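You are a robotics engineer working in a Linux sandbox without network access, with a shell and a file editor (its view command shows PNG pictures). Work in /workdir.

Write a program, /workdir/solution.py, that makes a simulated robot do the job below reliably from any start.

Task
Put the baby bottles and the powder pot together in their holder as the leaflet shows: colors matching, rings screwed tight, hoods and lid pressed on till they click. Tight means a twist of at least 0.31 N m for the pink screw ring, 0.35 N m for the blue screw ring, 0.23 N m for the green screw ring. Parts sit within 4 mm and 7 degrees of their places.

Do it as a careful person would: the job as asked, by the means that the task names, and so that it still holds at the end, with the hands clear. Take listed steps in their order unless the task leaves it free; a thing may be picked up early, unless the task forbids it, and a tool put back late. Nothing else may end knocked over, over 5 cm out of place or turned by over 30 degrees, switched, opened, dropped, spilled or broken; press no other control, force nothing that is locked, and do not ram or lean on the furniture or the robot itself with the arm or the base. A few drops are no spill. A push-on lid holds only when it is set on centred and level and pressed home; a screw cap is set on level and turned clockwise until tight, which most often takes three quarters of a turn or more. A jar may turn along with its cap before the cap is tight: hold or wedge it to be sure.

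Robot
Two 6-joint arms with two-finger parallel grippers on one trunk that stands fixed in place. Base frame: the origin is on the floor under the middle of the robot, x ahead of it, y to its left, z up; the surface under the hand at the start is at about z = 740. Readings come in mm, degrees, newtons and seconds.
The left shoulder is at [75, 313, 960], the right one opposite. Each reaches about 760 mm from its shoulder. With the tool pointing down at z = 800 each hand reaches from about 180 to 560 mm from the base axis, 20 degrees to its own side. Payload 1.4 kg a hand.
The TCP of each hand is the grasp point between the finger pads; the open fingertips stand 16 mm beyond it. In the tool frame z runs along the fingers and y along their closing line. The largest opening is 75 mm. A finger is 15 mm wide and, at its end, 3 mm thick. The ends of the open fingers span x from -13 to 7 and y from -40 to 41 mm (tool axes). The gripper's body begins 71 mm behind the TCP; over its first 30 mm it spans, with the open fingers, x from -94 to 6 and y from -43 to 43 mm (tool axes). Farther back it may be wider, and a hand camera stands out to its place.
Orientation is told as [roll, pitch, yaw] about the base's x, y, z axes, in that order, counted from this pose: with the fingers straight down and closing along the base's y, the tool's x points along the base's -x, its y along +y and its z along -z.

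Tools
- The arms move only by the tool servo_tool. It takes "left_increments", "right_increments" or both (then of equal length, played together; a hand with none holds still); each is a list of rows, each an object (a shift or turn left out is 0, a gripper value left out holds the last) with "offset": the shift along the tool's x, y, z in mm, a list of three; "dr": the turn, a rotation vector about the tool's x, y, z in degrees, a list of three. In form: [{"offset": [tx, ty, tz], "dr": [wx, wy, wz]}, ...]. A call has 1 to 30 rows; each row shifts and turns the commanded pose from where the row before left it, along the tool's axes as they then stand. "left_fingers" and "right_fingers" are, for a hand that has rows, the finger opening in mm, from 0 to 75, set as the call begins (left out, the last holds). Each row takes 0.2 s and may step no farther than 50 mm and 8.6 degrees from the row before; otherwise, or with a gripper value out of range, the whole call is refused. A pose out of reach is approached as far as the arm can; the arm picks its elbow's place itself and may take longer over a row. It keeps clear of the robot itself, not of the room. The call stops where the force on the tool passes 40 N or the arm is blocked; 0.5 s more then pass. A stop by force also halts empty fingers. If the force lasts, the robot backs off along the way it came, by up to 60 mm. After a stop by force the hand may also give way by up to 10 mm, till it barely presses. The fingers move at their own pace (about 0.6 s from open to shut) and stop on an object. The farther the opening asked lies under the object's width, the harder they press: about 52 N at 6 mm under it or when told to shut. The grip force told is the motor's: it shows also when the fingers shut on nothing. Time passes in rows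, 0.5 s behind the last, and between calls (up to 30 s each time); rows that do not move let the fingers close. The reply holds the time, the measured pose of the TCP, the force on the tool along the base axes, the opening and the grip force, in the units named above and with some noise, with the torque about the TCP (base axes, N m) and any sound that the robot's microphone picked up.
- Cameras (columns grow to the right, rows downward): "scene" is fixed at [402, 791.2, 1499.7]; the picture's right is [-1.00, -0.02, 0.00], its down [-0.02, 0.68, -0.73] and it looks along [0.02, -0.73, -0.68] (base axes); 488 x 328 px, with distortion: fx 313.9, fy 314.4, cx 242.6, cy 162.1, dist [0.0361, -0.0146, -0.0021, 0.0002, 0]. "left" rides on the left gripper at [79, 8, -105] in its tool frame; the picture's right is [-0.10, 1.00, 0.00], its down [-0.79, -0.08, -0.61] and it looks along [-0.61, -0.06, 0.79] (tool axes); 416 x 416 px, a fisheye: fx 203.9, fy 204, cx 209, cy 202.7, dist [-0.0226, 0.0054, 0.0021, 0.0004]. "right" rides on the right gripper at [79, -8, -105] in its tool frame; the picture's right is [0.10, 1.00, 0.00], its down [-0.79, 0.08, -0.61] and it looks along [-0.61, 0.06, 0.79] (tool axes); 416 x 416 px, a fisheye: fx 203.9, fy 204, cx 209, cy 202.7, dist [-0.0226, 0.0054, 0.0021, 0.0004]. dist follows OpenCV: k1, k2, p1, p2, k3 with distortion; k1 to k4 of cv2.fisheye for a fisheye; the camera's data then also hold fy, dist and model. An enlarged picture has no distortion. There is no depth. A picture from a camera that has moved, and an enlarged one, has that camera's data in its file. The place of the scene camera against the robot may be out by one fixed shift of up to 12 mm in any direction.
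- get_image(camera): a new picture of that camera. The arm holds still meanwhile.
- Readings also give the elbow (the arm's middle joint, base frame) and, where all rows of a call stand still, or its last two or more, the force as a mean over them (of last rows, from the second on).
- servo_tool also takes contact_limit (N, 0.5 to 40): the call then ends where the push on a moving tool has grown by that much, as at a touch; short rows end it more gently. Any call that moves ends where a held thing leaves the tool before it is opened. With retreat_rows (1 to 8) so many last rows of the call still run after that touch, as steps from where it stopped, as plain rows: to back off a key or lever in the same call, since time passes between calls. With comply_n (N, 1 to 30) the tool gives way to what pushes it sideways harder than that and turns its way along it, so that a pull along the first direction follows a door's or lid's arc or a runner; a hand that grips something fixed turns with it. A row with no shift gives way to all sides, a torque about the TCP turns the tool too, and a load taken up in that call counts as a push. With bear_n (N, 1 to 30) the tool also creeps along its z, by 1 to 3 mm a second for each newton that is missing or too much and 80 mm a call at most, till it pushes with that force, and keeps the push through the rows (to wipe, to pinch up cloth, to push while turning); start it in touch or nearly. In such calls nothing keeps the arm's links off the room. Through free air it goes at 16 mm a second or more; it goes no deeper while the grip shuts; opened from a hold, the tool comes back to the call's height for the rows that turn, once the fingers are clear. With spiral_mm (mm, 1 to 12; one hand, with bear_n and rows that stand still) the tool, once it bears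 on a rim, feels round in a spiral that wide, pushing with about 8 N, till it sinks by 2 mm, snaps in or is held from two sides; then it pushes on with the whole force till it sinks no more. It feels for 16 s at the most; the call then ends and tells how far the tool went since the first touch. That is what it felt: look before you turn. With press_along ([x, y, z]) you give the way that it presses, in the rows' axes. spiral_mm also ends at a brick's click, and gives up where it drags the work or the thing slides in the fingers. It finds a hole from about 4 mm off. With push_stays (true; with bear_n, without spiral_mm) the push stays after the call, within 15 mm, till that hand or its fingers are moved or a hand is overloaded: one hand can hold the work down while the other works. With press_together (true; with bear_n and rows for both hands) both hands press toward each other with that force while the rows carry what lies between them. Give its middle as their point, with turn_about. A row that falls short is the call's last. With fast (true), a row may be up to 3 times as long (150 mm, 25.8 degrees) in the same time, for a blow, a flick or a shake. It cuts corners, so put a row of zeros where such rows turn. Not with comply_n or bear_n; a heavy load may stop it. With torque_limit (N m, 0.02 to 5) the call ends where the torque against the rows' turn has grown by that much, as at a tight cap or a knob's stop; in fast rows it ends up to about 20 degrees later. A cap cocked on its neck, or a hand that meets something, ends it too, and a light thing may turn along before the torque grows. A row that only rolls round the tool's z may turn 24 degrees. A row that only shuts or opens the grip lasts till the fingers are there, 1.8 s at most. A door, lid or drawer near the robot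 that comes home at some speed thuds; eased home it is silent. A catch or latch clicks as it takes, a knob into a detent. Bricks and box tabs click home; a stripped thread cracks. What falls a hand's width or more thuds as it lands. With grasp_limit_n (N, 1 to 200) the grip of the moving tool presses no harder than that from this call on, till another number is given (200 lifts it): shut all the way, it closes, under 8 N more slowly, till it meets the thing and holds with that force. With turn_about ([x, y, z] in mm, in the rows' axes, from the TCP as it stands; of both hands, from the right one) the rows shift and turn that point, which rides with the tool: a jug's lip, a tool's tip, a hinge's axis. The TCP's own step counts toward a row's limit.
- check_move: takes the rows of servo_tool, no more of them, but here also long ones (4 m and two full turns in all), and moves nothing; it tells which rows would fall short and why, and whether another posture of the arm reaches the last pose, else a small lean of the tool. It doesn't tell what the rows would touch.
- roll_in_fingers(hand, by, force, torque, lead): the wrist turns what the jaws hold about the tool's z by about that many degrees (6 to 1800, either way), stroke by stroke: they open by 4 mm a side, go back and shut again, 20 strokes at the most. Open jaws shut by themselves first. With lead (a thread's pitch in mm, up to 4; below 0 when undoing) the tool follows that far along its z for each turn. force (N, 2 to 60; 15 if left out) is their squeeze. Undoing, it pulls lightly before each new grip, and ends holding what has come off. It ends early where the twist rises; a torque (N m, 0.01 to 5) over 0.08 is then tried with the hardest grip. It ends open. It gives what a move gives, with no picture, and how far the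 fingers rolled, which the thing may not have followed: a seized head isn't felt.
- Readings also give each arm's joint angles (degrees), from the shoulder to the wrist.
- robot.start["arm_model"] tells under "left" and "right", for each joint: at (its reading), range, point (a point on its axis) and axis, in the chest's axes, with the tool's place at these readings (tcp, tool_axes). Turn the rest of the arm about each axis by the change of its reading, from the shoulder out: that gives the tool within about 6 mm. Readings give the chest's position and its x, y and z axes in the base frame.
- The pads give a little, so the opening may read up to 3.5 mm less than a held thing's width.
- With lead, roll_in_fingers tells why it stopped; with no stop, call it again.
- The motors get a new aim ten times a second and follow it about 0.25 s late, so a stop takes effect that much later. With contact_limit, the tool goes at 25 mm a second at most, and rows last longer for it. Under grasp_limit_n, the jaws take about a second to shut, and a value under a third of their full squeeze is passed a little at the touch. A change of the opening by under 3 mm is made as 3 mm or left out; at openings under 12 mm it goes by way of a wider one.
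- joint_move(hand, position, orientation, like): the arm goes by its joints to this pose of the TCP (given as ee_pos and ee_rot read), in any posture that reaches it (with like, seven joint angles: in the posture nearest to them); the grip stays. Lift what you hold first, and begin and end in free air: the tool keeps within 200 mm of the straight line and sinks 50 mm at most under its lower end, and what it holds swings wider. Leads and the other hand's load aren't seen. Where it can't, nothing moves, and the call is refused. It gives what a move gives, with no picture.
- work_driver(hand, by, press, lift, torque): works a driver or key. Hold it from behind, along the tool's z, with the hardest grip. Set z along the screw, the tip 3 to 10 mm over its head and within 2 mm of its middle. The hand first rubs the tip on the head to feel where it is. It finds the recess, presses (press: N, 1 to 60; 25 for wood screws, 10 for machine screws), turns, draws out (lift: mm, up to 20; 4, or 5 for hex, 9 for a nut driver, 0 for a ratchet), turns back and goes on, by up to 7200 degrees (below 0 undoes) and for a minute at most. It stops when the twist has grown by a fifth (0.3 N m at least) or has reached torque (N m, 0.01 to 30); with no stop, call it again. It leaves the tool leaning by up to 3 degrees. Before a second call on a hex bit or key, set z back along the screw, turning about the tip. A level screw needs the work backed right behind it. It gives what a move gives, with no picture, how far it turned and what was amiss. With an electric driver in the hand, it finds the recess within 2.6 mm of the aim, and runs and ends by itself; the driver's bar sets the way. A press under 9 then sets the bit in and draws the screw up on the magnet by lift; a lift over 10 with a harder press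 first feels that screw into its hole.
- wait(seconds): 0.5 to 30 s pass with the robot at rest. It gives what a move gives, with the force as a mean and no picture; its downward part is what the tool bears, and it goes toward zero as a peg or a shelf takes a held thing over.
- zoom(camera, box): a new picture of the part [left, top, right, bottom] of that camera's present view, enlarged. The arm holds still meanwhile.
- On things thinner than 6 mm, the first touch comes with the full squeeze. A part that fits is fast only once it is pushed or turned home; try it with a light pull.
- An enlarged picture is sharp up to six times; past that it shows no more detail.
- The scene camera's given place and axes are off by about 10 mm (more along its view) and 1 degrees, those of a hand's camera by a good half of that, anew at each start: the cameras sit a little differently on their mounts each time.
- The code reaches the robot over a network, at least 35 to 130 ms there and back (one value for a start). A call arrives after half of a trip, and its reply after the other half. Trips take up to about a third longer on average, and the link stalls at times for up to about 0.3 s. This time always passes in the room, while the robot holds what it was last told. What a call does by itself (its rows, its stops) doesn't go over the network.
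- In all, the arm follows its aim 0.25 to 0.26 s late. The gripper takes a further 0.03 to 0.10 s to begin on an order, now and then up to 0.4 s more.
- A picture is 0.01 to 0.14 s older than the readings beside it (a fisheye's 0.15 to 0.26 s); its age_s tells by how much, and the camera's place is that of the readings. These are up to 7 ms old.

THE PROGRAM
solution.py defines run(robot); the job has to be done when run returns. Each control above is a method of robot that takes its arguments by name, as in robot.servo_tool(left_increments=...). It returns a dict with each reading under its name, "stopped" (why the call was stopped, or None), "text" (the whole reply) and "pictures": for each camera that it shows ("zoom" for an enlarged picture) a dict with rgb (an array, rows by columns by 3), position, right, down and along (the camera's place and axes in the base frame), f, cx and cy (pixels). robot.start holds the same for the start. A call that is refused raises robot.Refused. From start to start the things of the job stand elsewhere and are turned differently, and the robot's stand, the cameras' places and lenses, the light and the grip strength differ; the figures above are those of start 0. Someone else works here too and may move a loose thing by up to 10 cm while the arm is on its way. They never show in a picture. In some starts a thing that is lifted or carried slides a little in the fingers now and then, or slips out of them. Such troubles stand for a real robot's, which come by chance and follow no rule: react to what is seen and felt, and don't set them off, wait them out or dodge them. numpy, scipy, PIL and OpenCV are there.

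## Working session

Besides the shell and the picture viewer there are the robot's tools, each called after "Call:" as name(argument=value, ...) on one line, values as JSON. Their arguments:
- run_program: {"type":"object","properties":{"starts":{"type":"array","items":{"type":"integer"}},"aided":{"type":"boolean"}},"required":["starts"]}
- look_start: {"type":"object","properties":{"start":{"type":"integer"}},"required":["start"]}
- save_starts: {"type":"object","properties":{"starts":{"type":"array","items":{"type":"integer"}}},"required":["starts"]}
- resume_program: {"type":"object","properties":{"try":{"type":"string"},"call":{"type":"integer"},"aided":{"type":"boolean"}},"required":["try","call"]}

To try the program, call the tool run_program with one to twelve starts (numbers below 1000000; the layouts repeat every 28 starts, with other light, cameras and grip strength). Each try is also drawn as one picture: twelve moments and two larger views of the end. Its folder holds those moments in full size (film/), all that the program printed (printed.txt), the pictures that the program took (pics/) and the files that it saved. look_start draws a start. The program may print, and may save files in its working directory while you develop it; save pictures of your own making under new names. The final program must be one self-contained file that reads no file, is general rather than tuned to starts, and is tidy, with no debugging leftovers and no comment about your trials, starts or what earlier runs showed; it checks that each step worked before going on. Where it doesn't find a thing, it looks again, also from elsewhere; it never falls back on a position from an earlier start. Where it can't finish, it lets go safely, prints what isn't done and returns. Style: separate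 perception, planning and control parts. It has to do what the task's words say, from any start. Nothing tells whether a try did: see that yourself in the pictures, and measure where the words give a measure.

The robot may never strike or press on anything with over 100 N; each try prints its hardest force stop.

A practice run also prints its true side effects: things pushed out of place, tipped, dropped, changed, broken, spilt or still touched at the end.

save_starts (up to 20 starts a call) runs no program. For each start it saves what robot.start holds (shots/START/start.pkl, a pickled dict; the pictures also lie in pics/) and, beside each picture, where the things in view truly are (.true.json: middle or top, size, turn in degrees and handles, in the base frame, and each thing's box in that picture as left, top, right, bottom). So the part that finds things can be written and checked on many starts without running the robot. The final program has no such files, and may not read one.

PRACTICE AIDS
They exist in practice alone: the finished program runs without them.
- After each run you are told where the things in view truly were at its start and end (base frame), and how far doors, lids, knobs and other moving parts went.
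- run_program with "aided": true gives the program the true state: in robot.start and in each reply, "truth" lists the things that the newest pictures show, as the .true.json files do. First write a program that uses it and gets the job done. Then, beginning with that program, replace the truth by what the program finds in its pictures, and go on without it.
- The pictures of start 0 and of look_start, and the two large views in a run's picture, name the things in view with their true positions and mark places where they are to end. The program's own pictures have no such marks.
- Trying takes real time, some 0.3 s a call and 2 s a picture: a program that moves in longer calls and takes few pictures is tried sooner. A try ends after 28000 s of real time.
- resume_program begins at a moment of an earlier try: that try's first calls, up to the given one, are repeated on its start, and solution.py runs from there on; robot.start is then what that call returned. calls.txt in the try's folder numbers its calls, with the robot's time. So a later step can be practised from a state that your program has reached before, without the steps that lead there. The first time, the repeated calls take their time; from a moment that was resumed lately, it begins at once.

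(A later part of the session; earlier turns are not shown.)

```bash
cd /workdir; cat src/b_models.py; cat exp/z_log.py; cat exp/zz.py; cat exp/z_far.py
```

```text
# =============================================================================
# Models of the parts and of the gripper
# =============================================================================

def box(xs, ys, zs):
    return list(itertools.product(xs, ys, zs))


def along(corners, spacing):
    """Points about evenly spread along a polyline, with its direction at each."""
    corners = np.asarray(corners, float)
    points, tangents = [], []
    for a, b in zip(corners, corners[1:]):
        count = max(1, int(round(length(b - a) / spacing)))
        points.append(a + np.outer((np.arange(count) + 0.5) / count, b - a))
        tangents.append(np.tile(unit(b - a), (count, 1)))
    return np.vstack(points), np.vstack(tangents)


class Shape:
    """A body of revolution. Its profile runs (radius, height) from the bottom, round the outside.

    painted lists the profile's segments that bear the part's colour (all, if left out), faint those on which it
    only shows from close by. The largest patch of that colour has its middle at the height mark and shows an area
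    of about patch mm2; vivid tells how saturated it looks. bulk is the profile of what else must not be touched.
    soft is the width at which a part is gripped that gives in the fingers.
    """
    HALO = 50
    SWELL = 1.012   # colours bleed, so that a part looks a little wider than it is

    def __init__(self, profile, patch, mark, painted=None, faint=(), centre=None, bulk=(), vivid=1.0, soft=0.0):
        self.profile = np.array(profile, float) * [self.SWELL, 1.0]
        self.start, self.end = self.profile[:-1], self.profile[1:]
        step = unit(self.end - self.start)
        self.normal = np.c_[step[:, 1], -step[:, 0]]
        count = len(self.start)
        self.painted = np.isin(np.arange(count), range(count) if painted is None else painted)
        self.faint = np.isin(np.arange(count), faint)
        self.radius, self.height = self.profile.max(0)
        self.middle, self.span = self.height / 2 * Z, np.hypot(self.radius, self.height / 2)
        self.patch, self.mark, self.vivid, self.soft = patch, mark * Z, vivid, soft
        self.centre = (self.height / 2 if centre is None else centre) * Z
        rim = np.vstack([along(line, 0.5)[0] for line in (profile, bulk) if len(line)])
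        widths = np.full(int(self.height) + 2 * self.HALO, -1.0)
        np.maximum.at(widths, np.round(rim[:, 1]).astype(int) + self.HALO, rim[:, 0])
        self.reach = widths.max()
        self.distances = ndimage.distance_transform_edt(np.arange(self.reach + self.HALO) > widths[:, None] + 0.5)
        levels = np.flatnonzero(widths >= 0)
        levels = np.unique(np.r_[levels[::15], levels[-1], np.flatnonzero(widths == self.reach)[[0, -1]]])
        self.skin = np.vstack([widths[z] * direction(np.arange(0, 360, 30)) + (z - self.HALO) * Z for z in levels])

    def distance(self, points):
        """About how far points in the shape's own frame lie from it."""
        z, r = points[..., 2] + self.HALO + 0.5, np.hypot(points[..., 0], points[..., 1]) + 0.5
        near_z, near_r = np.clip(z, 0, len(self.distances) - 1), np.minimum(r, self.distances.shape[1] - 1)
        return self.distances[near_z.astype(int), near_r.astype(int)] + np.maximum(np.abs(z - near_z), r - near_r)

    def hit(self, eye, rays):
        """For each ray from the eye: its multiple at the first hit (inf if none) and the segment."""
        (r0, z0), (r1, z1) = self.start.T, self.end.T
        level = z0 == z1
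        slope = (r1 - r0) / np.where(level, 1.0, z1 - z0)
        rise = np.where(np.abs(rays[:, 2:]) < 1e-9, 1e-9, rays[:, 2:])
        at_eye = r0 + slope * (eye[2] - z0)
        a = np.sum(rays[:, :2] ** 2, 1)[:, None] - (slope * rise) ** 2
        b = (rays[:, :2] @ eye[:2])[:, None] - slope * rise * at_eye
        c = eye[:2] @ eye[:2] - at_eye ** 2
        root = np.sqrt(np.where(b * b - a * c >= 0, b * b - a * c, np.nan))
        a = np.where(np.abs(a) < 1e-12, 1e-12, a)
        t = np.stack([(-b - root) / a, (-b + root) / a])
        z = eye[2] + t * rise
        t = np.where((t > 0) & ((z - z0) * (z - z1) <= 0), t, np.inf).min(0)
        plane = (z0 - eye[2]) / rise
        r = np.hypot(eye[0] + plane * rays[:, :1], eye[1] + plane * rays[:, 1:2])
        t = np.where(level, np.where((plane > 0) & ((r - r0) * (r - r1) <= 0), plane, np.inf), t)
        return t.min(1), t.argmin(1)

    def edges(self, eye, spacing):
        """Points and tangents of the rims and outlines that may show from the eye."""
        points, tangents = [], []
        for i in range(1, len(self.start)):
            r, z = self.profile[i]
            before, after = self.normal[i - 1], self.normal[i]
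            ring = direction(np.linspace(0, 360, int(np.clip(6.3 * r / spacing, 8, 90)), endpoint=False))
            rim = r * ring + z * Z
            sight = eye - rim
            faces = [n[0] * np.sum(ring * sight, 1) + n[1] * sight[:, 2] > 0 for n in (before, after)]
            marked = before @ after < 0.75 or self.painted[i - 1] != self.painted[i]
            shows = (faces[0] != faces[1]) | (faces[0] & marked)
            points.append(rim[shows])
            tangents.append(np.cross(Z, ring[shows]))
        for a, b, n in zip(self.start, self.end, self.normal):
            if n[0] < 0.05:
                continue
            cosine = (n[0] * a[0] + n[1] * (a[1] - eye[2])) / (n[0] * max(length(eye[:2]), 1e-6))
            count = int(min(length(b - a) / spacing, 30))
            if abs(cosine) < 1 and count:
                r, z = (a + np.outer((np.arange(count) + 0.5) / count, b - a)).T
                for sign in (-1, 1):
                    out = direction(heading(eye) + sign * np.degrees(np.arccos(cosine)))
                    points.append(np.outer(r, out) + np.outer(z, Z))
                    tangents.append(np.tile(unit((b - a)[0] * out + (b - a)[1] * Z), (count, 1)))
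        return np.vstack(points), np.vstack(tangents)


# A feeder is a bottle with its vent, teat and ring on, once the ring is screwed down.
SHAPES = {
    "bottle": Shape([(0, 0), (24.4, 0), (25.9, 1.5), (25.9, 11.5), (26.1, 18.5), (26, 70.2), (26.1, 81.7),
                     (26, 85.5), (17.9, 98), (17.9, 112), (15.9, 112), (15.9, 98), (0, 98)],
                    560, 76, painted=[3, 5], centre=80, bulk=[(26, 0), (26, 92)], vivid=0.6),
    "pot": Shape([(0, 0), (24.5, 0), (26, 1.5), (26, 52), (21.8, 52), (21.8, 61), (18.6, 61), (18.6, 52),
                  (0, 52)], 3200, 32, centre=50),
    "vent": Shape([(0, 0), (2.5, 0.6), (3.9, 3.3), (3.9, 79.3), (11.1, 79.3), (14.1, 85), (17, 85), (17, 90),
                   (8.55, 90), (8.55, 98.2), (7.2, 100.2), (0, 100.2)], 1050, 72, centre=87.5),
    "teat": Shape([(0, 0), (17.5, 0), (17.5, 2.5), (13.4, 2.5), (13.4, 12), (12.4, 15.7), (10, 19.5), (7, 23),
                   (5.5, 27), (5.1, 28.5), (5.6, 31.5), (3.5, 36), (0, 36)],
                  700, 11, painted=range(3, 12), faint=range(3), centre=8, soft=27.1),
    "ring": Shape([(19, 0), (26, 0), (26, 13.3), (21.9, 13.3), (21.9, 21.5), (14.3, 21.5), (14.3, 13.3),
                   (19, 13.3), (19, 0)], 1900, 11, centre=15),
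    "feeder": Shape([(0, 0), (24.4, 0), (25.9, 1.5), (25.9, 11.5), (26.1, 18.5), (26, 70.2), (26.1, 81.7), (26, 85.5),
                     (17.9, 98), (17.9, 101.3), (26, 101.3), (26, 114.6), (21.9, 114.6), (21.9, 122.8), (13.4, 122.8),
                     (13.4, 129), (10, 136.5), (5.5, 144), (5.6, 148.5), (3.5, 153), (0, 153)],
                    1500, 112, painted=[3, 5, 9, 10, 11, 12, 13], centre=108, bulk=[(26, 0), (26, 110)], vivid=0.7),
    "hood": Shape([(0, 0), (26, 0), (25.4, 41), (23, 43), (12, 44.5), (0, 45)], 3000, 23, centre=30, soft=51.4),
    "lid": Shape([(0, 0), (26, 0), (26, 11), (25, 12), (0, 12)], 2200, 6),
    "well": Shape([(27.2, 0), (32, 0), (32, 26), (30, 26), (27.2, 23.5), (27.2, 0)], 2200, 13, centre=20,
                  bulk=[(50, -8), (50, 0)]),
}
PLATE = 8.0
TEAT_RIM = 4.2   # how far over a teat's foot the fingertips come to rest on its rim
WELL_PITCH = 80.0
WELL_ORDER = ("pink", "blue", "green", "yellow")
WELL_OFFSETS = WELL_PITCH * (np.arange(4) - 1.5)
BOTTLE_COLOURS = WELL_ORDER[:3]
# The leaflet's order, and how high over its well's floor each part ends.
SEATS = {"pot": 0.0, "bottle": 0.0, "vent": 27.0, "teat": 117.0, "feeder": 0.0, "ring": 101.3, "lid": 52.0,
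         "hood": 114.6}
STEPS = list(SEATS)
STACKS = {**dict.fromkeys(BOTTLE_COLOURS, ("bottle", "vent", "teat", "ring", "hood")), "yellow": ("pot", "lid")}
OWN_COLOURS = {"pot": "cream", "vent": "teal", "teat": "amber"}


def kit(stacks):
    """The kind and colour of each part that the stacks are made of."""
    return [(kind, OWN_COLOURS.get(kind, colour)) for colour, kinds in stacks.items() for kind in ("well", *kinds)]


KIT = kit(STACKS)


@dataclass(eq=False)
class Part:
    """A thing of the set. Its pose's z runs along its axis; well is the one that it sits in, once it does."""
    kind: str
    colour: str
    pose: np.ndarray
    well: "Part" = None

    @property
    def shape(self):
        return SHAPES[self.kind]

    @property
    def foot(self):
        return self.pose[:3, 3]

    @property
    def centre(self):
        return apply(self.pose, self.shape.centre)

    @property
    def axis(self):
        return self.pose[:3, 2]

    @property
    def skin(self):
        return apply(self.pose, self.shape.skin)

    @property
    def name(self):
        return f"{self.colour} {self.kind}"

    @property
    def loose(self):
        return self.kind != "well" and self.well is None

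    @property
    def frame(self):
        """The pose with its y level, and upright if it nearly is. A well keeps its x along the holder."""
        if self.axis[2] > 0.97:
            return pose(self.centre - self.shape.centre, about(2, heading(self.pose[:3, 0]) * (self.kind == "well")))
        return pose(self.foot, about(2, heading(self.axis)) @ about(1, angle_between(self.axis, Z)))

    def at(self, place, fixed=False):
        """A copy at another pose; a fixed one doesn't count as loose."""
        return Part(self.kind, self.colour, place, self.well or (self if fixed else None))

    def seated(self, well):
        return Part(self.kind, self.colour, pose(well.foot + SEATS[self.kind] * Z), well)


class Block:
    """A convex body, given by its corners."""

    def __init__(self, corners):
        self.middle = np.mean(corners, 0)
        self.span = length(corners - self.middle).max()
        self.planes = np.unique(ConvexHull(corners).equations.round(6), axis=0)

    def hit(self, eye, rays):
        toward = rays @ self.planes[:, :3].T
        t = -(self.planes[:, :3] @ eye + self.planes[:, 3]) / np.where(np.abs(toward) < 1e-9, 1e-9, toward)
        enter, leave = np.where(toward < 0, t, -np.inf).max(1), np.where(toward >= 0, t, np.inf).min(1)
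        return np.where((enter < leave) & (enter > 0), enter, np.inf), np.zeros(len(rays), int)


# One finger in tool axes, with y counted outward from its pad. The edges are those that its camera sees.
FINGER_EDGES = ([(-45.3, 1.9, -30), (-35.1, 1.2, -19), (-25, 0.5, -8), (-17.8, 0, 0), (-13.4, 0, 5), (-7.9, 0, 12)],
                [(7.5, 0.5, 13), (7.5, 2, 13)],
                [(7.5, 2.5, 11), (7.7, 3.5, 4), (7.4, 5, -3), (7.4, 6.7, -13), (8.3, 12, -28), (8.2, 18.3, -43)])
FINGER_PIECES = (box([-8, 8], [-0.3, 3], [14]) + box([-30, 8], [-0.3, 7.2], [-13]),
                 box([-30, 8], [0, 7.2], [-13]) + box([-96, 9], [1, 28], [-58, -72]) + box([-96], [1, 12], [-46]))
PALM = (Block(box([-96, 10], [-48, 48], [-103, -62])), Block(box([-75, -12], [-32, 32], [-230, -100])))
FINGERTIP = 15.0
WIDEST = 75.0


def finger_points(points, opening):
    """Points of one finger as they lie on both fingers at an opening."""
    shifted_out = np.asarray(points, float) + opening / 2 * Y
    return np.vstack([shifted_out, shifted_out * [1, -1, 1]])


def gripper_blocks(opening):
    pieces = [half for piece in FINGER_PIECES for half in np.split(finger_points(piece, opening), 2)]
    return [Block(piece) for piece in pieces] + list(PALM)


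# Sections of a finger as (z, lowest x, thickness).
FINGER_SECTIONS = ((FINGERTIP, -7, 2.5), (7, -12, 3), (-2, -19, 5), (-11, -28, 6.5), (-20, -36, 9), (-30, -45, 12),
                   (-35, -62, 14), (-40, -79, 17), (-46, -96, 20), (-58, -96, 28))


def body_distance(points):
    """About how far points lie from the robot's mast, from its deck and from the bases of its arms."""
    x, y, z = np.moveaxis(points, -1, 0)
    deck, base = np.stack([x - 176, z - 854]), np.stack([np.hypot(x - 60, np.abs(y) - 300) - 72, z - 1000])
    return np.min([x - 110] + [np.hypot(*np.maximum(d, 0)) + np.minimum(d.max(0), 0) for d in (deck, base)], 0)


def gripper_balls(hand, opening):
    """Middles (tool axes) and radii of balls that together stand for the fingers, palm, wrist and camera."""
    finger = [(x, y, z) for z, low, thickness in FINGER_SECTIONS
              for x in np.linspace(low, 8, int((8 - low) / 13) + 2) for y in (0, thickness)]
    palm = box(np.linspace(-86, 0, 6), np.linspace(-38, 38, 5), [-72, -93])
    wrist = box([-44], [0], [-125, -166, -200])
    camera = [(x, 8 * SIDE[hand], -126) for x in (15, 35, 55)] + [(82, 8 * SIDE[hand], -122)]
    radii = 2 * len(finger) * [0] + len(palm) * [11] + len(wrist) * [38] + [14, 14, 14, 18]
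    return np.vstack([finger_points(finger, opening), palm, wrist, camera]), np.array(radii, float)


# ---------------------------------------------------------------- development log
import pickle, time as _time, functools, traceback, os, copy
np.set_printoptions(precision=1, suppress=True, linewidth=220)
_LOG = open('log.txt', 'w'); _PICS = open('looks.pkl', 'wb'); _S = dict(calls=0, job=None, depth=0, pics=0, truth=None)
def log(*a):
    j = _S['job']; t = j.body.reply['time'] if j else 0
    print('%6.1f #%d' % (t, _S['calls']), '  ' * _S['depth'], *a, file=_LOG, flush=True)
def _lean(T): return int(round(np.degrees(np.arcsin(-T[2, 0]))))
def _fmt(v):
    if isinstance(v, Part): return '%s@%s/%.0f' % (v.name, v.centre.round(1), angle_between(v.axis, Z))
    if isinstance(v, Arm): return v.hand[0].upper()
    if isinstance(v, Carry): return 'Carry(%s %s%s lean %d -> %s %s lean %d cost %.1f)' % (v.hand, _fmt(v.part), '' if v.handling is HANDLING[v.part.kind] else ' SPARE', _lean(v.part.frame @ v.grasp), 'seat' if v.goal.well else 'rest', v.goal.centre.round(), _lean(v.end), v.cost)
    if isinstance(v, np.ndarray) and v.shape == (4, 4): return 'T%s yaw %d lean %d' % (v[:3, 3].round(1), heading(-v[:3, 0]), _lean(v))
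    if isinstance(v, np.ndarray): return str(v.round(1)) if v.size < 7 else 'arr%s' % (v.shape,)
    if isinstance(v, (tuple, list)): return '(' + ', '.join(_fmt(x) for x in v[:5]) + ')'
    if isinstance(v, float): return '%.2f' % v
    if isinstance(v, Picture): return 'pic%d' % getattr(v, 'number', -1)
    if isinstance(v, Fit): return 'Fit q%.2f s%.2f' % (v.quality, v.share)
    if isinstance(v, Sighting): return 'Sight %.2f %s' % (v.score, _fmt(v.part))
    return str(v)[:60]
def _wrap(cls, name, after=None):
    f = getattr(cls, name)
    @functools.wraps(f)
    def g(self, *a, **k):
        log(name, *[_fmt(x) for x in a]); _S['depth'] += 1
        try: r = f(self, *a, **k)
        except Mishap as e: log('MISHAP', e); raise
        finally: _S['depth'] -= 1
        extra = after(self, *a) if after else ''
        if r is not None or extra: log(' ', name, '->', _fmt(r), extra or '')
        return r
    setattr(cls, name, g)
def _true(point, n=1):
    T = _S['truth'] or []
    T = sorted(T, key=lambda t: length(np.array(t['centre']) - point))[:n]
    return ' '.join('[%s %s yaw %s tilt %s z%s]' % (t['name'], t['centre'], t['yaw'], t['tilt'], t['foot_top_z']) for t in T)
_call = Body.call
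_JL = open('joints.txt', 'w')
def _logged_call(self, control, ways=None, **k):
    r = _call(self, control, ways, **k); _S['calls'] += 1
    if r.get('truth'): _S['truth'] = r['truth']
    if control == 'servo_tool':
        special = {x: (v if isinstance(v, bool) else np.round(v, 2)) for x, v in k.items() if not x.endswith(('increments','along'))}
        for h in SIDE:
            if h + '_increments' in k and (r['stopped'] or r.get('heard') or set(special) - {'left_fingers', 'right_fingers'}):
                a = self.arms[h]
                log('.', h[0], len(k[h + '_increments']), ' '.join('%s=%s' % x for x in special.items()), _fmt(a.tool), 'F', r.get(h + '_mean force', r[h + '_ft_force']), 'M', r[h + '_ft_torque'], 'w', a.opening, 'gf', r[h + '_grasp_force'], r.get('heard') or '', (r['stopped'] or '')[:70],
                    {x: v for x, v in r.items() if not x.startswith(('left', 'right', 'chest', 'stop')) and x not in ('stopped', 'text', 'time', 'truth', 'pictures', 'heard')} or '')
    return r
Body.call = _logged_call
_pinit = Picture.__init__
def _logged_picture(self, data, arm):
    _pinit(self, data, arm); j = _S['job']; self.number = _S['pics']; _S['pics'] += 1
    d = dict(data); d['rgb'] = cv2.imencode('.png', data['rgb'])[1]
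    parts = [(p.kind, p.colour, p.pose, j.parts.index(p.well) if p.well else None) for p in j.parts] if j else []
    pickle.dump(dict(n=self.number, data=d, hand=arm.hand, q=arm.q, slack=arm.slack, w=arm.opening, model=dict(arm.model.__dict__), parts=parts, truth=_S['truth'], held=j.parts.index(j.hold.part) if j and j.hold else None), _PICS); _PICS.flush()
Picture.__init__ = _logged_picture
def _wrapf(name, show):
    f = globals()[name]
    def g(*a, **k):
        r = f(*a, **k); s = show(r, *a)
        if s: log('~', name, s)
        return r
    globals()[name] = g
_wrapf('fit_tilted', lambda r, pic, part, *a: '%s %s d%s score %.2f %s' % (_fmt(pic), _fmt(r[0]), (r[0].centre - part.centre).round(1), r[1], _true(r[0].centre)))
_wrapf('overlap', lambda r, pic, part, *a: part.well is not None and not pic.lens.fisheye and _S['job'].hold is not None and '%s %.2f' % (part.kind, r))
_wrapf('judge', lambda r, pic, part, *a: not pic.lens.fisheye and '%s %s d%s %s' % (_fmt(pic), _fmt(r), (r.part.centre - part.centre).round(1), _true(r.part.centre)))
_wrapf('fit_parts', lambda r, pic, parts, *a: not pic.lens.fisheye and (len(parts) > 1 or parts[0].kind == 'well' or np.array_equal(a[1], (10, 10, 2.0)) or np.array_equal(a[1], (4, 4, 2.0))) and _S['job'] and _S['job'].planner and '%s %s %s d%s' % (_fmt(pic), [p.kind for p in parts], _fmt(r), (apply(r.motion, parts[-1].centre) - parts[-1].centre).round(1)))
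_review = review
def review(picture, parts, carried):
    before = [p.centre for p in parts]; _review(picture, parts, carried)
    moved = ['%s %s' % (p.name, (p.centre - b).round()) for p, b in zip(parts, before) if length(p.centre - b) > 9]
    if moved: log('~ review', _fmt(picture), 'moved', moved)
for _n in ('take_stock', 'look_round', 'take', 'relay', 'seat', 'sight_seat', 'press', 'tighten', 'screw_down', 'steady', 'twist', 'press_home', 'let_go', 'lower_on', 'inspect', 'put_away', 'put_aside', 'put_down_here'):
    _wrap(Job, _n)
_wrap(Job, 'look_at_held', lambda j, arm: 'inside %s axis %s' % (j.hold.inside[:3, 3].round(1), (100 * j.hold.inside[:3, 2]).round()))
_lo = Job.is_down
def _lower(self, arm, seat):
    r = _lo(self, arm, seat); log('  is_down', r); log('  lowered', ((arm.tool @ self.hold.inside)[:3, 3] - seat).round(1)); return r
Job.is_down = _lower
_so = Job.slide_on
def _slide_on(self, arm, seat):
    def tr():
        T = self.body.call('get_image', camera=arm.hand).get('truth') if AIDED else None
        if not T: return ''
        c = (arm.tool @ self.hold.inside)[:3, 3]; near = lambda k: min([t for t in T if k in t['name']], key=lambda t: length(flat(np.array(t['centre']) - c)), default=None)
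        t, v = near('teat'), near('vent')
        ax = unit(flat(arm.tool[:3, 0])); R = np.array([ax, np.cross(Z, ax)])
        return '?' if t is None or v is None else 'd%s tilt %d/%d z%d' % ((R @ (np.array(t['centre']) - v['centre'])).round().astype(int), t['tilt'], v['tilt'], t['foot_top_z'][0])
    w = arm.opening; a = tr(); log('before', a); z = (arm.tool @ self.hold.inside)[2, 3] - seat[2] + 7; r = _so(self, arm, seat); log('SLIDE', r, 'z %.1f %.1f' % (z, (arm.tool @ self.hold.inside)[2, 3] - seat[2] + 7), 'lean', _lean(arm.tool), 'q3 %.0f' % arm.q[2], 'w', w, arm.opening, 'gf', arm.reading('grasp_force'), '|', a, '|', tr()); return r
Job.slide_on = _slide_on
_ror = Job.rest_on_rim
def _rest_on_rim(arm, place, depth):
    z0 = arm.tool[2, 3]; r = _ror(arm, place, depth); log('REST asked %.1f went %.1f datum %+.1f F' % (depth, z0 - arm.tool[2, 3], (r - place)[2, 3]), arm.reading('ft_force'), 'foot z %.1f' % r[2, 3]); return r
Job.rest_on_rim = staticmethod(_rest_on_rim)
_ls = Job.look_at_seat
def _look_at_seat(self, arm, well, seat):
    n = _S['pics']; r = _ls(self, arm, well, seat); log('GATE pic%d' % n, self.hold.part.kind, 'prior', seat.round(2).tolist(), 'd', (r - seat).round(1)); return r
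Job.look_at_seat = _look_at_seat
_ex = Body.exert
def _exert(self, efforts):
    r = _ex(self, efforts)
    for h, e in efforts.items():
        a = self.arms[h]; log('. push', h[0], '%.0f' % length(e[1]), _fmt(a.tool), 'F', a.reading('ft_force'), 'w', a.opening, self.reply.get('heard') or '', r or '')
    return r
Body.exert = _exert
_ds = Job.descend
def _descend(self, arm, tool, height):
    c = _S['calls']
    try: _ds(self, arm, tool, height)
    finally: log('DESC', (arm.tool - tool)[:3, 3].round(1), 'q3 %.0f' % arm.q[2], 'droop', arm.droop.round(1), 'calls', _S['calls'] - c, 'grace', self.planner.grace)
Job.descend = _descend
_mv = Body.move
def _move(self, routes, *a, **k):
    r = _mv(self, routes, *a, **k)
    if r == FELL_SHORT: log('SHORT', {h: (self.arms[h].q - routes[h][-1]).round(1) for h in routes}, {h: self.arms[h].q for h in routes})
    return r
Body.move = _move
_centre = Arm.centre
def _logged_centre(self, point, target, within, *more):
    a = (target - apply(self.tool, point)).round(1); c = _S['calls']; _centre(self, point, target, within, *more)
    log('centre', a, '->', (target - apply(self.tool, point)).round(1), _S['calls'] - c)
Arm.centre = _logged_centre
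_step = Job.step
def _logged_step(self):
    state = {k: v for k, v in self.__dict__.items() if k not in ('body', 'arms')}
    arms = {h: {k: v for k, v in a.__dict__.items() if k != 'body'} for h, a in self.arms.items()}
    def plain(o):
        return o
    if not os.path.exists('room.pkl'): pickle.dump(self.planner.room.__dict__, open('room.pkl', 'wb'))
    P = self.parts
    pickle.dump(dict(parts=[(p.kind, p.colour, p.pose, P.index(p.well) if p.well else None, p in self.fast, self.hops[p]) for p in P], front=self.planner.front,
                     failures=dict(self.failures), surveys=self.surveys, unsure=self.unsure, holder_set=self.holder_set,
                     arms={h: dict(model=dict(a.model.__dict__), lens=dict(a.lens.__dict__), q=a.q, slack=a.slack, droop=a.droop, trail=a.trail) for h, a in self.arms.items()}),
                open('state_%d.pkl' % _S['calls'], 'wb'))
    log('=== step, cpu %.0f' % _time.process_time())
    if STOP_AT and STOP_AT(self): return False
    return _step(self)
Job.step = _logged_step
STOP_AT = lambda job: sum(job.failures.values()) > 7; RESUME = None; AIDED = True
def _resumed(robot, folder, call):
    st = pickle.load(open(f'{folder}/state_{call}.pkl', 'rb')); first = robot.start
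    start = pickle.load(open('/workdir/shots/0/start.pkl', 'rb'))
    robot.start = dict(robot.wait(seconds=0.5), pictures=start['pictures']); job = Job(robot); _S['calls'] = call + 1
    for h, a in job.arms.items():
        d = st['arms'][h]; a.model.__dict__.update(d['model']); a.lens.__dict__.update(d['lens']); a.slack, a.droop, a.trail = d['slack'], d['droop'], d['trail']
    job.parts[:] = [Part(*p[:3]) for p in st['parts']]
    for p, (_, _, _, w, fast, hops) in zip(job.parts, st['parts']):
        p.well = None if w is None else job.parts[w]; job.hops[p] = hops
        if fast: job.fast.add(p)
    room = Room.__new__(Room); room.__dict__ = pickle.load(open(f'{folder}/room.pkl', 'rb'))
    job.planner = Planner({h: a.model for h, a in job.arms.items()}, room, job.parts); job.planner.front = st['front']
    job.surveys, job.unsure, job.holder_set = st['surveys'], st['unsure'], st['holder_set']
    job.take_stock = lambda: None
    return job
def run(robot):
    job = _resumed(robot, *RESUME) if RESUME else Job(robot); _S['job'] = job
    try: job.assemble()
    except Mishap as mishap: print(f"Stopping: {mishap}")
    except Exception: traceback.print_exc(file=_LOG); _LOG.flush(); print(traceback.format_exc()[-900:])
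    job.report(); print('time %.0f calls %d cpu %.0f' % (job.body.reply['time'], _S['calls'], _time.process_time()))
import sys as _sys, builtins as _b
def print(*a, **k):
    e = _sys.exc_info()[1]
    if e is not None and not isinstance(e, Mishap) and 'file' not in k: _b.print('UNEXPECTED', traceback.format_exc()[-1500:], file=_LOG, flush=True); _b.print('UNEXPECTED', end=' ')
    _b.print(*a, **k)

_play = Body.play
def _logged_play(self, steps, ways=None, **o):
    before = {h: (self.arms[h].q.copy(), self.arms[h].aim if self.arms[h].command is not None else np.full(6, np.nan), self.arms[h].slack.copy()) for h in steps}
    r = _play(self, steps, ways, **o); who = _sys._getframe(1).f_code.co_name
    for h in steps:
        a = self.arms[h]; aim = a.aim if a.command is not None else np.full(6, np.nan)
        _b.print(_S['calls'], h, who, len(steps[h]), int(a.effort is IDLE), *np.round(np.r_[before[h][0], before[h][1], before[h][2], a.q, aim, a.way, a.droop, a.trail], 3), file=_JL, flush=True)
    return r
Body.play = _logged_play

def yaws(job, arm, tag, colour):
    T=job.body.call('get_image',camera='scene').get('truth')
    if not T: return
    d={t['name']:t for t in T}
    r,b=d.get(colour+' screw ring'),d.get(colour+' baby bottle')
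    s = 'TRUE %s' % tag
    if r and b: s+=' ring %s tilt %s/%s yaw %s/%s rel %s' % (r['centre'],r['tilt'],b['tilt'],r['yaw'],b['yaw'],(b['yaw']-r['yaw'])%360)
    else: s+=' '+str(list(d))[:200]
    log(s)
_tw = Job.twist
def _twist(self, arm, helper):
    c=self.hold.part.colour; first=inverse(helper.tool) @ arm.tool; axis=self.hold.inside[:3,2]
    if AIDED: yaws(self, arm, 'before', c)
    ax=self.hold.part.axis; t0=arm.tool
    def line(*a, **k):
        r = Arm.line(arm, *a, **k)
        log('TW rel %.1f torque %.2f helper %.2f push %.1f moved' % (-turn_vector((inverse(first) @ inverse(helper.tool) @ arm.tool)[:3, :3]) @ axis, arm.reading("ft_torque") @ ax, helper.reading("ft_torque") @ ax, arm.reading("ft_force") @ ax), (arm.tool-t0)[:3,3].round(), helper.opening, r)
        return r
    arm.line = line
    try: r = _tw(self, arm, helper)
    finally: del arm.line
    if AIDED: yaws(self, arm, 'after', c)
    return r
Job.twist = _twist

_sc = Job.screw
def _screw(self, arm, stroke):
    def move(*a, **k):
        r = Arm.move(arm, *a, **k); log('SCREW end', (arm.tool-stroke[-1])[:3,3].round(1), turn_vector(stroke[-1][:3,:3].T@arm.tool[:3,:3]).round(1), 'F', arm.reading('ft_force'), 'M', arm.reading('ft_torque'), arm.opening, r); return r
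    arm.move = move
    try: _sc(self, arm, stroke)
    finally: del arm.move
Job.screw = _screw

def run(robot):
    job = Job(robot); _S['job'] = job; job.take_stock(); pl = job.planner
    ring = max((p for p in job.parts if p.kind == 'ring'), key=lambda p: p.centre[0])
    def looked(self, handling):
        for tag in ('open', 'shut'):
            if tag == 'shut': self.shut(handling)
            guess = ring.at(shifted(ring.pose, 8 * Z))
            pic = self.close_up([guess], 25); s = fit_loose(pic, guess, [])
            corner = apply(self.tool, [7.5, 0, 15]) - s.part.foot
            log('FAR', tag, _fmt(pic), _fmt(s), 'foot in tool', apply(inverse(self.tool), s.part.foot).round(1), 'corner height %.1f radial %.1f' % (corner[2], corner @ unit(flat(self.tool[:3, 2]))), 'w', self.opening, 'q', self.q, 'F', self.reading('ft_force'))
        if self.holds(handling): return True
        self.open(handling.opening); return False
    Arm.grip = looked
    for _ in range(5):
        try:
            job.carry(pl.somehow(pl.next_carry, ring, 0))
        except Mishap as m: print(m); job.let_go()
        if ring.centre[0] < 700: break
```

```bash
cd /workdir; cat src/e_search.py; cat dev/lib.py; cat dev/pl.py; cat dev/t2.py; cat dev/p11.py
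```

```text
# =============================================================================
# Perception: finding the parts
# =============================================================================

# The ways in which a part rests: the tilt of its axis and the height of its origin over the table.
USUAL_RESTS = {"well": [(0, PLATE)], "vent": [(81, 3.3), (0, 10)]}
FALLEN_RESTS = {"bottle": [(90, 25.8)], "pot": [(90, 26)], "hood": [(90, 26), (180, 45)], "teat": [(110, 16.4)],
                "ring": [(90, 26), (180, 21.5)], "lid": [(180, 12)], "feeder": [(90, 26)]}


@dataclass
class Sighting:
    """A part as one picture shows it, in the camera's frame."""
    picture: Picture
    kind: str
    colour: str
    seen: np.ndarray
    score: float

    @property
    def part(self):
        return Part(self.kind, self.colour, self.picture.camera @ self.seen)


def resting_pose(spot, azimuth, tilt, height):
    return pose(flat(spot) + (TABLE + height) * Z, about(2, azimuth) @ about(1, tilt))


def patches(picture, part, view, thorough):
    """For each patch of the part's colour: its middle, or pixels all over it where it is larger than the part."""
    mask = ((picture.paint(part) > 0.5) & view).astype(np.uint8)
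    _, labels, stats, middles = cv2.connectedComponentsWithStats(mask)
    for label in np.flatnonzero(stats[1:, cv2.CC_STAT_AREA] >= 12) + 1:
        pixel = picture.pixel_size(picture.on_level(middles[label], TABLE + 30))
        size = stats[label, cv2.CC_STAT_AREA] * pixel ** 2 / part.shape.patch
        seeds = middles[label][None][:int(0.2 < size < 2.6)]
        if size > 1.5 and thorough:
            step = int(12 / pixel) + 1
            seeds = np.vstack([seeds, step * np.argwhere(labels[::step, ::step] == label)[:, ::-1]])
        spots = picture.on_level(seeds, TABLE + 30)
        yield seeds[(spots[:, 0] > 100) & (spots[:, 0] < 900) & (np.abs(spots[:, 1]) < 950)]


def guesses(picture, part, pixel, tilt, height):
    """The ways in which the part may rest at a tilt so that its colour shows at the pixel."""
    lying = 0 < tilt < 180
    for azimuth in range(0, 360, 15) if lying else [0]:
        rest = resting_pose(np.zeros(3), azimuth, tilt, height)
        mark = apply(rest, part.shape.mark)
        spot = picture.on_level(pixel, mark[2])
        bulge = 0.75 * part.shape.radius * (part.kind == "bottle" and not lying)
        yield part.at(shifted(rest, spot - mark + bulge * unit(flat(spot - picture.eye))))


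def judge(picture, part, search, others=(), loose=6.0):
    """Fits a part near a guess and scores the fit from 0 to 1; loose tells how far its height may be off."""
    tilt = (3, 3, 10) if abs(part.axis[2]) < 0.9 else 0
    fit = fit_parts(picture, [part], search, (30, 30, loose), tilt, others)
    found = part.at(fit.motion @ part.pose)
    score = np.sqrt(fit.quality * overlap(picture, found, others)) * ramp(fit.share, 0.3, 0.7)
    return Sighting(picture, part.kind, part.colour, inverse(picture.camera) @ found.pose, float(score))


def detect(picture, wanted, known=(), thorough=False, fallen=False):
    """All that looks like one of the wanted (kind, colour) pairs and is none of the known parts."""
    found, view = [], picture.open_view(known)
    for kind, colour in sorted(set(wanted)):
        part = Part(kind, colour, pose())
        rests = USUAL_RESTS.get(kind, [(0, 0)]) + fallen * FALLEN_RESTS.get(kind, [])
        for seeds, rest in itertools.product(patches(picture, part, view, thorough), rests):
            if 0 < rest[0] < 180 and len(seeds) > 8:
                seeds = seeds[::len(seeds) // 8]
            rough = [(overlap(picture, guess), guess)
                     for seed in seeds for guess in guesses(picture, part, seed, *rest)]
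            rough.sort(key=lambda item: -item[0])
            found += [judge(picture, guess, 14.0, known) for score, guess in rough[:1 + 3 * thorough] if score > 0.12]
    return [sighting for sighting in found if sighting.score > 0.3]


def calibrate(pictures, tracks):
    """Adjusts the arm models so that all sightings of each part agree, and tells where the parts' centres lie."""
    models = list(dict.fromkeys(picture.model for picture in pictures))
    sightings = [sighting for track in tracks for sighting in track]
    owner = np.repeat(np.arange(len(tracks)), [len(track) for track in tracks])
    hands = np.array([s.picture.model.hand for s in sightings])
    q, slack = (np.array([getattr(s.picture, key) for s in sightings]) for key in ("q", "slack"))
    seen = np.array([apply(s.seen, SHAPES[s.kind].centre) for s in sightings])
    distance = length(seen)[:, None]
    doubt = np.array([[2.0 if s.kind in ("teat", "vent", "well") else 1.0] for s in sightings])
    spots = np.array([np.median([s.part.centre for s in track], 0) for track in tracks])
    kinds = [track[0].kind for track in tracks]
    levels = np.array([TABLE + SHAPES[kind].centre[2] + PLATE * (kind == "well") for kind in kinds])
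    loose = np.array([100.0 if kind == "vent" else 0.5 for kind in kinds])
    size = len(ArmModel.USUAL)
    known = {}

    def cameras(model, terms):
        key = model.hand, terms.tobytes()
        if key not in known:
            model.adjust(terms)
            known[key] = model.tool(q, slack) @ model.mount * (hands == model.hand)[:, None, None]
        return known[key]

    def misfit(x, scale):
        terms, centres = x[:len(models) * size], spots + x[len(models) * size:].reshape(-1, 3)
        camera = sum(cameras(model, own) for model, own in zip(models, terms.reshape(-1, size)))
        expected = apply(inverse(camera), centres[owner][:, None])[:, 0]
        across = (unit(expected) - unit(seen)) * distance / (0.5 + 0.0015 * distance) / np.sqrt(doubt)
        deep = (length(expected)[:, None] / distance - 1) / (0.025 * doubt ** 2)
        misses = np.concatenate([across.ravel(), deep.ravel(), (centres[:, 2] - levels) / loose])
        return np.r_[np.sign(misses) * scale * np.sqrt(np.log1p((misses / scale) ** 2)), terms]

    x = np.concatenate([model.terms for model in models] + [np.zeros(spots.size)])
    for scale in (10.0, 2.5):
        x = least_squares(misfit, x, args=(scale,), max_nfev=25, ftol=1e-4).x
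        known.clear()
    for model, terms in zip(models, x[:len(models) * size].reshape(-1, size)):
        model.adjust(terms)
    for picture in pictures:
        picture.locate()
    return spots + x[len(models) * size:].reshape(-1, 3)


def gather(sightings, wanted, radius):
    """The best supported place for each wanted part, as lists of sightings; no two share a place."""
    centres = np.array([s.part.centre for s in sightings]).reshape(-1, 3)
    groups = []
    for seed, centre in zip(sightings, centres):
        near = [s for s, gap in zip(sightings, length(flat(centres - centre)))
                if gap < radius and (s.kind, s.colour) == (seed.kind, seed.colour)]
        groups.append(list({id(s.picture): s for s in sorted(near, key=lambda s: s.score)}.values()))
    groups.sort(key=lambda group: -sum(s.score ** 4 for s in group))
    tracks, missing, taken = [], list(wanted), []
    for group in groups:
        centre = np.median([s.part.centre for s in group], 0)
        if (group[0].kind, group[0].colour) in missing and all(length(flat(centre - t)) > 28 for t in taken):
            missing.remove((group[0].kind, group[0].colour))
            tracks.append(group)
            taken.append(centre)
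    return tracks


def merged(track, centre=None):
    """One part out of its sightings."""
    parts = [sighting.part for sighting in track]
    weights = np.array([s.score ** 4 / length(s.seen[:3, 3]) ** 2 for s in track])
    axes = np.array([part.axis for part in parts])
    leader = max(axes, key=lambda axis: weights[angle_between(axes, axis) < 20].sum())
    weights = weights * (angle_between(axes, leader) < 20)
    axis = unit(weights @ axes) if leader[2] < 0.9 else Z
    centre = weights @ np.array([part.centre for part in parts]) / weights.sum() if centre is None else centre
    return parts[0].at(pose(centre - parts[0].shape.centre[2] * axis, align(Z, axis)))


def holder_wells(middle, azimuth):
    return [Part("well", colour, resting_pose(middle + offset * direction(azimuth), azimuth, 0, PLATE))
            for colour, offset in zip(WELL_ORDER, WELL_OFFSETS)]


def holder_through(wells):
    """All wells of the holder, from two or more of them that agree; none if there are no such."""
    for count in (4, 3, 2):
        for some in itertools.combinations(wells, count):
            offsets = np.array([WELL_OFFSETS[WELL_ORDER.index(well.colour)] for well in some])
            feet = np.array([flat(well.foot) for well in some])
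            azimuth = heading((offsets - offsets.mean()) @ feet)
            middles = feet - np.outer(offsets, direction(azimuth))
            if np.ptp(offsets) > 0 and length(middles - middles.mean(0)).max() < 7:
                return holder_wells(middles.mean(0), azimuth)
    return []


def cross_check(pictures, parts, known=()):
    """Sightings of the parts in all the pictures that should show them."""
    sightings = [judge(picture, part, 5.0, [*known, *(p for p in parts if length(p.centre - part.centre) > 40)], 1.5)
                 for part in parts for picture in pictures
                 if length(part.centre - picture.eye) < 620 and picture.sees(part.centre)]
    return [sighting for sighting in sightings if sighting.score > 0.42]


def seek(pictures, wanted, known, fallen):
    """Those of the wanted parts on which two or more of the pictures agree."""
    sightings = [s for picture in pictures for s in detect(picture, wanted, known, True, fallen)]
    leads = [merged(track) for track in gather(sightings, 4 * wanted, 16.0)]
    sightings = [sighting for lead in leads for sighting in cross_check(pictures, [lead], known)]
    return [merged(track) for track in gather(sightings, wanted, 16.0) if len(track) > 1]


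def lacking(parts, stacks=STACKS):
    wanted = kit(stacks)
    for part in parts:
        wanted.remove((part.kind, part.colour))
    return wanted


def take_stock(pictures):
    """Calibrates the arms on the survey's pictures and tells where the parts are."""
    for model in {picture.model for picture in pictures}:
        model.tint = wood_tint([picture for picture in pictures if picture.model is model])
    sightings = [sighting for picture in pictures for sighting in detect(picture, KIT)]
    single = [item for item in KIT if KIT.count(item) == 1]
    for wanted, radius, least in ((single, 60.0, 0.55), (KIT, 20.0, 0.5)):
        tracks = gather([s for s in sightings if s.score > least], wanted, radius)
        calibrate(pictures, [track for track in tracks if len(track) > 1])
    leads = [merged(track) for track in gather(sightings, KIT + 2 * [("teat", "amber")], 16.0)]
    tracks = [track for track in gather(cross_check(pictures, leads), KIT, 16.0) if len(track) > 1]
    parts = [merged(track, centre) for track, centre in zip(tracks, calibrate(pictures, tracks))]
    parts = holder_through([p for p in parts if p.kind == "well"]) + [p for p in parts if p.kind != "well"]
    return parts + seek(pictures, lacking(parts), parts, False)
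import glob,pickle,sys,json,time,os
for f in sorted(glob.glob('/workdir/src/[a-y]_*.py')): exec(compile(open(f).read(),f,'exec'))
np.set_printoptions(precision=2,suppress=True,linewidth=200)
from mont import mont
from PIL import Image
campose=camera_pose
def truth_parts(T):
    out=[]
    for t in T:
        n=t['name']; p=np.array(t['centre']); col=n.split()[0]; p0=np.array([p[0],p[1],t['foot_top_z'][0]])
        if 'holder' in n:
            for i,c in enumerate(WELL_ORDER): out.append(('well',c,pose(p0+direction(t['yaw'])*(i-1.5)*WELL_PITCH+PLATE*Z)))
        elif 'baby' in n: out.append(('bottle',col,pose(p0)))
        elif 'ring' in n: out.append(('ring',col,pose(p0)))
        elif 'hood' in n: out.append(('hood',col,pose(p0)))
        elif 'teat' in n: out.append(('teat','amber',pose(p0)))
        elif 'lid' in n: out.append(('lid','yellow',pose(p0)))
        elif 'pot' in n: out.append(('pot','cream',pose(p0)))
    return out
def draw(pic,parts,k=2,img=None,others=(),txt=None):
    im=cv2.resize(np.clip(pic.rgb,0,255).astype(np.uint8),None,fx=k,fy=k,interpolation=cv2.INTER_CUBIC) if img is None else img
    for i,part in enumerate(parts):
        if not pic.sees(part.centre,-40): continue
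        e=outline(pic,part,[p for p in others if p is not part])
        for p,c in zip(e.pixels,e.coloured):
            x,y=(p+.5)*k-.5; cv2.circle(im,(int(round(x*8)),int(round(y*8))),5,(255,0,0) if c else (0,255,255),-1,cv2.LINE_AA,3)
        if len(e.pixels) and txt: cv2.putText(im,txt[i],tuple((e.pixels.min(0)*k).astype(int)),0,0.4,(255,255,0))
    return im
def things(s):
    seen={}
    for c in ('scene','left','right'):
        for t in json.load(open(f'/workdir/shots/{s%28}/pics/000_{c}.true.json'))['things']:
            seen[(t['name'],tuple(t['centre']))]=t
    return list(seen.values())
class FakeArm: pass
def load_survey(s,run=None,cal=False):
    run=run or [r for r in ('011','023','024') if glob.glob(f'/workdir/runs/{r}_start{s}/log.pkl')][0]
    L=pickle.load(open(f'/workdir/runs/{run}_start{s}/log.pkl','rb')); pics=[]; arms={}
    for h in SIDE:
        l=[x for x in L if x['h']==h]; st=l[0]
        nominal=inverse(forward(h,st['q']))@camera_pose(st['pic'])
        old=pickle.load(open(f'/workdir/dev/stock{s}.pkl','rb'))[0][h]
        a=FakeArm(); a.model=ArmModel(h,old[1]); a.nominal=nominal
        if cal: a.model.errors=old[0].copy()
        arms[h]=a
        for x in l:
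            if x['tag']=='survey' or x['tag']=='start':
                a.q,a.slack,a.opening=x['q'],x['slack'],x['w']; pics.append(Picture(x['pic'],a))
    for a in arms.values(): a.model.tint=wood_tint([p for p in pics if p.model is a.model])
    return arms,pics
def truth_list(s):
    out=[(k,c,apply(p,SHAPES[k].centre)) for k,c,p in truth_parts(things(s))]
    for t in things(s):
        if 'vent' in t['name']: out.append(('vent','teal',np.array(t['centre'],float)))
    return out
def old_parts(s): return [Part(*p) for p in pickle.load(open(f'/workdir/dev/stock{s}.pkl','rb'))[1]]
def gauge(parts,s):
    """similarity-free offset field: returns function truth->model"""
    A=[];B=[]
    for p in parts:
        for k,c,x in truth_list(s):
            if (k,c)==(p.kind,p.colour) and k in('ring','hood','well','bottle','pot') and length(x-p.centre)<40: A.append(x[:2]);B.append(p.centre[:2])
    A,B=np.array(A),np.array(B); a,b=A.mean(0),B.mean(0); u,_,v=np.linalg.svd((B-b).T@(A-a)); R=np.eye(3); R[:2,:2]=u@v
    return pose(np.r_[b,0]-R@np.r_[a,0],R)
def looks(run):
    f=open((glob.glob(f"/workdir/runs/{run}/looks.pkl")+glob.glob(f"/workdir/runs/{run}*/looks.pkl"))[0],'rb'); out=[]
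    while True:
        try: out.append(pickle.load(f))
        except EOFError: return out
def mk_model(d):
    m=ArmModel.__new__(ArmModel); m.__dict__.update(d); return m
def mk_parts(L):
    P=[Part(*p[:3]) for p in L]
    for p,l in zip(P,L): p.well=None if l[3] is None else P[l[3]]
    return P
def revive(x):
    a=FakeArm(); a.model=mk_model(x['model']); a.q,a.slack,a.opening=x['q'],x['slack'],x['w']
    d=dict(x['data']); d['rgb']=cv2.imdecode(d['rgb'],1); return Picture(d,a),mk_parts(x['parts'])
def state(run,call):
    folder=glob.glob(f'/workdir/runs/{run}*')[0]; st=pickle.load(open(f'{folder}/state_{call}.pkl','rb'))
    room=Room.__new__(Room); room.__dict__=pickle.load(open(f'{folder}/room.pkl','rb'))
    pl=Planner({h:mk_model(a['model']) for h,a in st['arms'].items()},room,mk_parts(st['parts'])); pl.front=st['front']
    return pl,st
from lib import *
def setup(s):
    arms,pics=load_survey(s,cal=True); P=old_parts(s); f=f'/workdir/dev/room{s}.pkl'
    if os.path.exists(f):
        room=Room.__new__(Room); room.__dict__=pickle.load(open(f,'rb')); room.forget(P)
    else:
        room=Room(pics,P); pickle.dump(room.__dict__|{'distances':None},open(f,'wb'))
    for p in P:
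        if p.kind=='vent' and p.centre[2]<757.3: p.pose=shifted(p.pose,(757.3-p.centre[2])*Z)
    return Planner({h:a.model for h,a in arms.items()},room,P)
def lean_of(T): return np.degrees(np.arctan2(-T[2,0],-T[2,2]))*-1*-1
def simulate(s,verbose=False):
    t0=time.time(); pl=setup(s); log=[]; n=[0]; Q={h:pl.models[h].joints(pose([230,470*SIDE[h],1000],tool_rotation(0,0))) for h in SIDE}
    def do(c,tag):
        p=c.part; H=c.handling; m=pl.models[c.hand]; T=p.frame@c.grasp; n[0]+=1
        load=pl.wells if p.kind=='well' else [p]
        a=m.joints(shifted(T,approach_height(p)*Z)); b=m.joints(shifted(c.end,(H.lift if c.goal.well else approach_height(c.goal))*Z))
        pl.route(c.hand,Q[c.hand],a,H.opening,pl.parts,np.zeros((0,3)))
        pl.route(c.hand,a,b,H.width,pl.others(*load),apply(inverse(T),np.vstack([x.skin for x in load]))); Q[c.hand]=b
        ln=lambda T:np.degrees(np.arcsin(-T[2,0]))
        log.append('%s%s:%s%s(%d,%d|%.0f)'%(tag,c.hand[0].upper(),p.colour[0],p.kind+'*'*(H is not HANDLING[p.kind]),ln(T),ln(c.end),c.cost)+('' if c.goal.well else '>%d,%d'%tuple(c.goal.centre[:2])))
        M=c.goal.pose@inverse(p.pose)
        for x in load: x.pose=M@x.pose
        p.well=c.goal.well
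    try:
        for _ in range(12):
            c=pl.somehow(pl.holder_carry)
            if not c: break
            do(c,'h')
        for _ in range(12):
            c=pl.somehow(pl.rescue)
            if not c: break
            do(c,'r')
        for kind in STEPS:
            while True:
                left=[p for p in pl.parts if p.kind==kind and p.loose]
                if not left: break
                p=min(left,key=lambda p:strain(p.centre).min()); hops=0
                while p.loose:
                    log.append('?'+p.name); c=pl.somehow(pl.next_carry,p,hops); log.pop(); do(c,''); hops+=c.part is p
                    if n[0]>60: raise Mishap('loop')
                if kind=='ring':
                    h,st=pl.stroke(p); log.append('[%s %d@%d]'%(h[0],10*len(st)-10,np.degrees(np.arcsin(-st[0][2,0]))))
                    w=p.well; fd=Part('feeder',p.colour,pose()).seated(w); pl.parts[:]=pl.others(*pl.stack(w)[1:])+[fd]; pl.stacks[p.colour]=('feeder','hood')
                    c=pl.lifting(fd); log.append('[lift %s %s %d|%.0f]'%(c.hand[0],c.part.kind,np.degrees(np.arcsin(-c.end[2,0])),c.cost))
        res='ok'
    except Mishap as e: res='FAIL '+str(e)+' '+' '.join(log[-2:])
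    print(s,res,n[0],'carries %.0fs'%(time.time()-t0),' '.join(l for l in log if verbose or 'well' in l or l[0]=='['),flush=True)
    return pl
if __name__=='__main__':
    for s in map(int,sys.argv[2:]): simulate(s,sys.argv[1]=='v')
from lib import *
import re
def last_state(run,k=-1):
    c=sorted(int(re.findall(r'\d+',f)[-1]) for f in glob.glob(f'/workdir/runs/{run}/state_*.pkl'))[k]; return state(run,c)
if __name__=='__main__':
  pl,st=last_state(sys.argv[1])
  for p in pl.parts:
    s=''
    if p.loose:
        for H in [HANDLING[p.kind]]+SPARE_GRIPS.get(p.kind,[]):
            s+=' %.1f/%.1f'%(cheapest(pl.picks(p,pl.others(p),H)),cheapest(pl.picks(p,[],H)))
    print(p.name,p.centre.round(),p.axis.round(2),'r',[int(length(flat(p.centre-arm_base(h)))) for h in SIDE],s)
from lib import *
np.set_printoptions(precision=1, suppress=True, linewidth=220)
TR={(r,h):e for r,h,n,c,q,e,x in pickle.load(open('p7.pkl','rb'))}
def compare(m,t,Q):
    A,B=m.tool(Q),t.tool(Q); d=(A-B)[:,:3,3]
    rot=turn_vector(A[:,:3,:3]@np.swapaxes(B[:,:3,:3],1,2))
    # error of a 70 mm descent, in the true tool's frame
    Q2=m.joints(shifted(A,-70*Z)); ok=~np.isnan(Q2).any(1)
    dm=(inverse(A)@m.tool(Q2))[ok][:,:3,3]; dt=(inverse(B)@t.tool(Q2))[ok][:,:3,3]
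    return 'xy %s±%.1f z %+.1f±%.1f tilt %.2f step %.2f/%.2f'%(d[:,:2].mean(0),length(d[:,:2]-d[:,:2].mean(0)).mean(),d[:,2].mean(),d[:,2].std(),length(rot[:,:2]).mean(),length(dm-dt).mean(),length(dm-dt).max())
for run in sys.argv[1:]:
    s=int(run.split('start')[1]); L=looks(run); first=[x for x in L if x['parts']][0]; t0=time.time()
    old={x['hand']:x['model'] for x in L}; arms={}; pics=[]
    for h in SIDE:
        a=FakeArm(); a.model=ArmModel(h,old[h]['mount']); arms[h]=a
    for x in L:
        if x['parts']: break
        if x['q'][2]<50: continue
        a=arms[x['hand']]; a.q,a.slack,a.opening=x['q'],x['slack'],x['w']; d=dict(x['data']); d['rgb']=cv2.imdecode(d['rgb'],1); pics.append(Picture(d,a))
    parts=take_stock(pics); T=truth_list(s)
    err=[min([length(p.centre-x) for k,c,x in T if (k,c)==(p.kind,p.colour)],default=-1) for p in parts]
    print(run,len(pics),'pics',len(parts),'parts; err max %.1f mean %.1f'%(max(err),np.mean(err)),'%.0fs'%(time.time()-t0))
    print('    ',[(p.name,p.centre.round().tolist(),round(e)) for p,e in zip(parts,err) if e>9])
    if os.environ.get('OLD'): print('   old',[(p.name,p.centre.round().tolist()) for p in mk_parts(first['parts'])]); print([(k,c,x.round().tolist()) for k,c,x in T])
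    for h in SIDE:
        if (run,h) not in TR: continue
        t=mk_model(old[h]); t.errors=TR[run,h]; Q=np.array([x['q'] for x in L if x['hand']==h and x['parts'] and x['q'][2]>45] or [x['q'] for x in L if x['hand']==h])
        print('   ',h[0],'old',compare(mk_model(old[h]),t,Q),'| new',compare(arms[h].model,t,Q),arms[h].model.errors[3:6],t.errors[3:6],flush=True)
```

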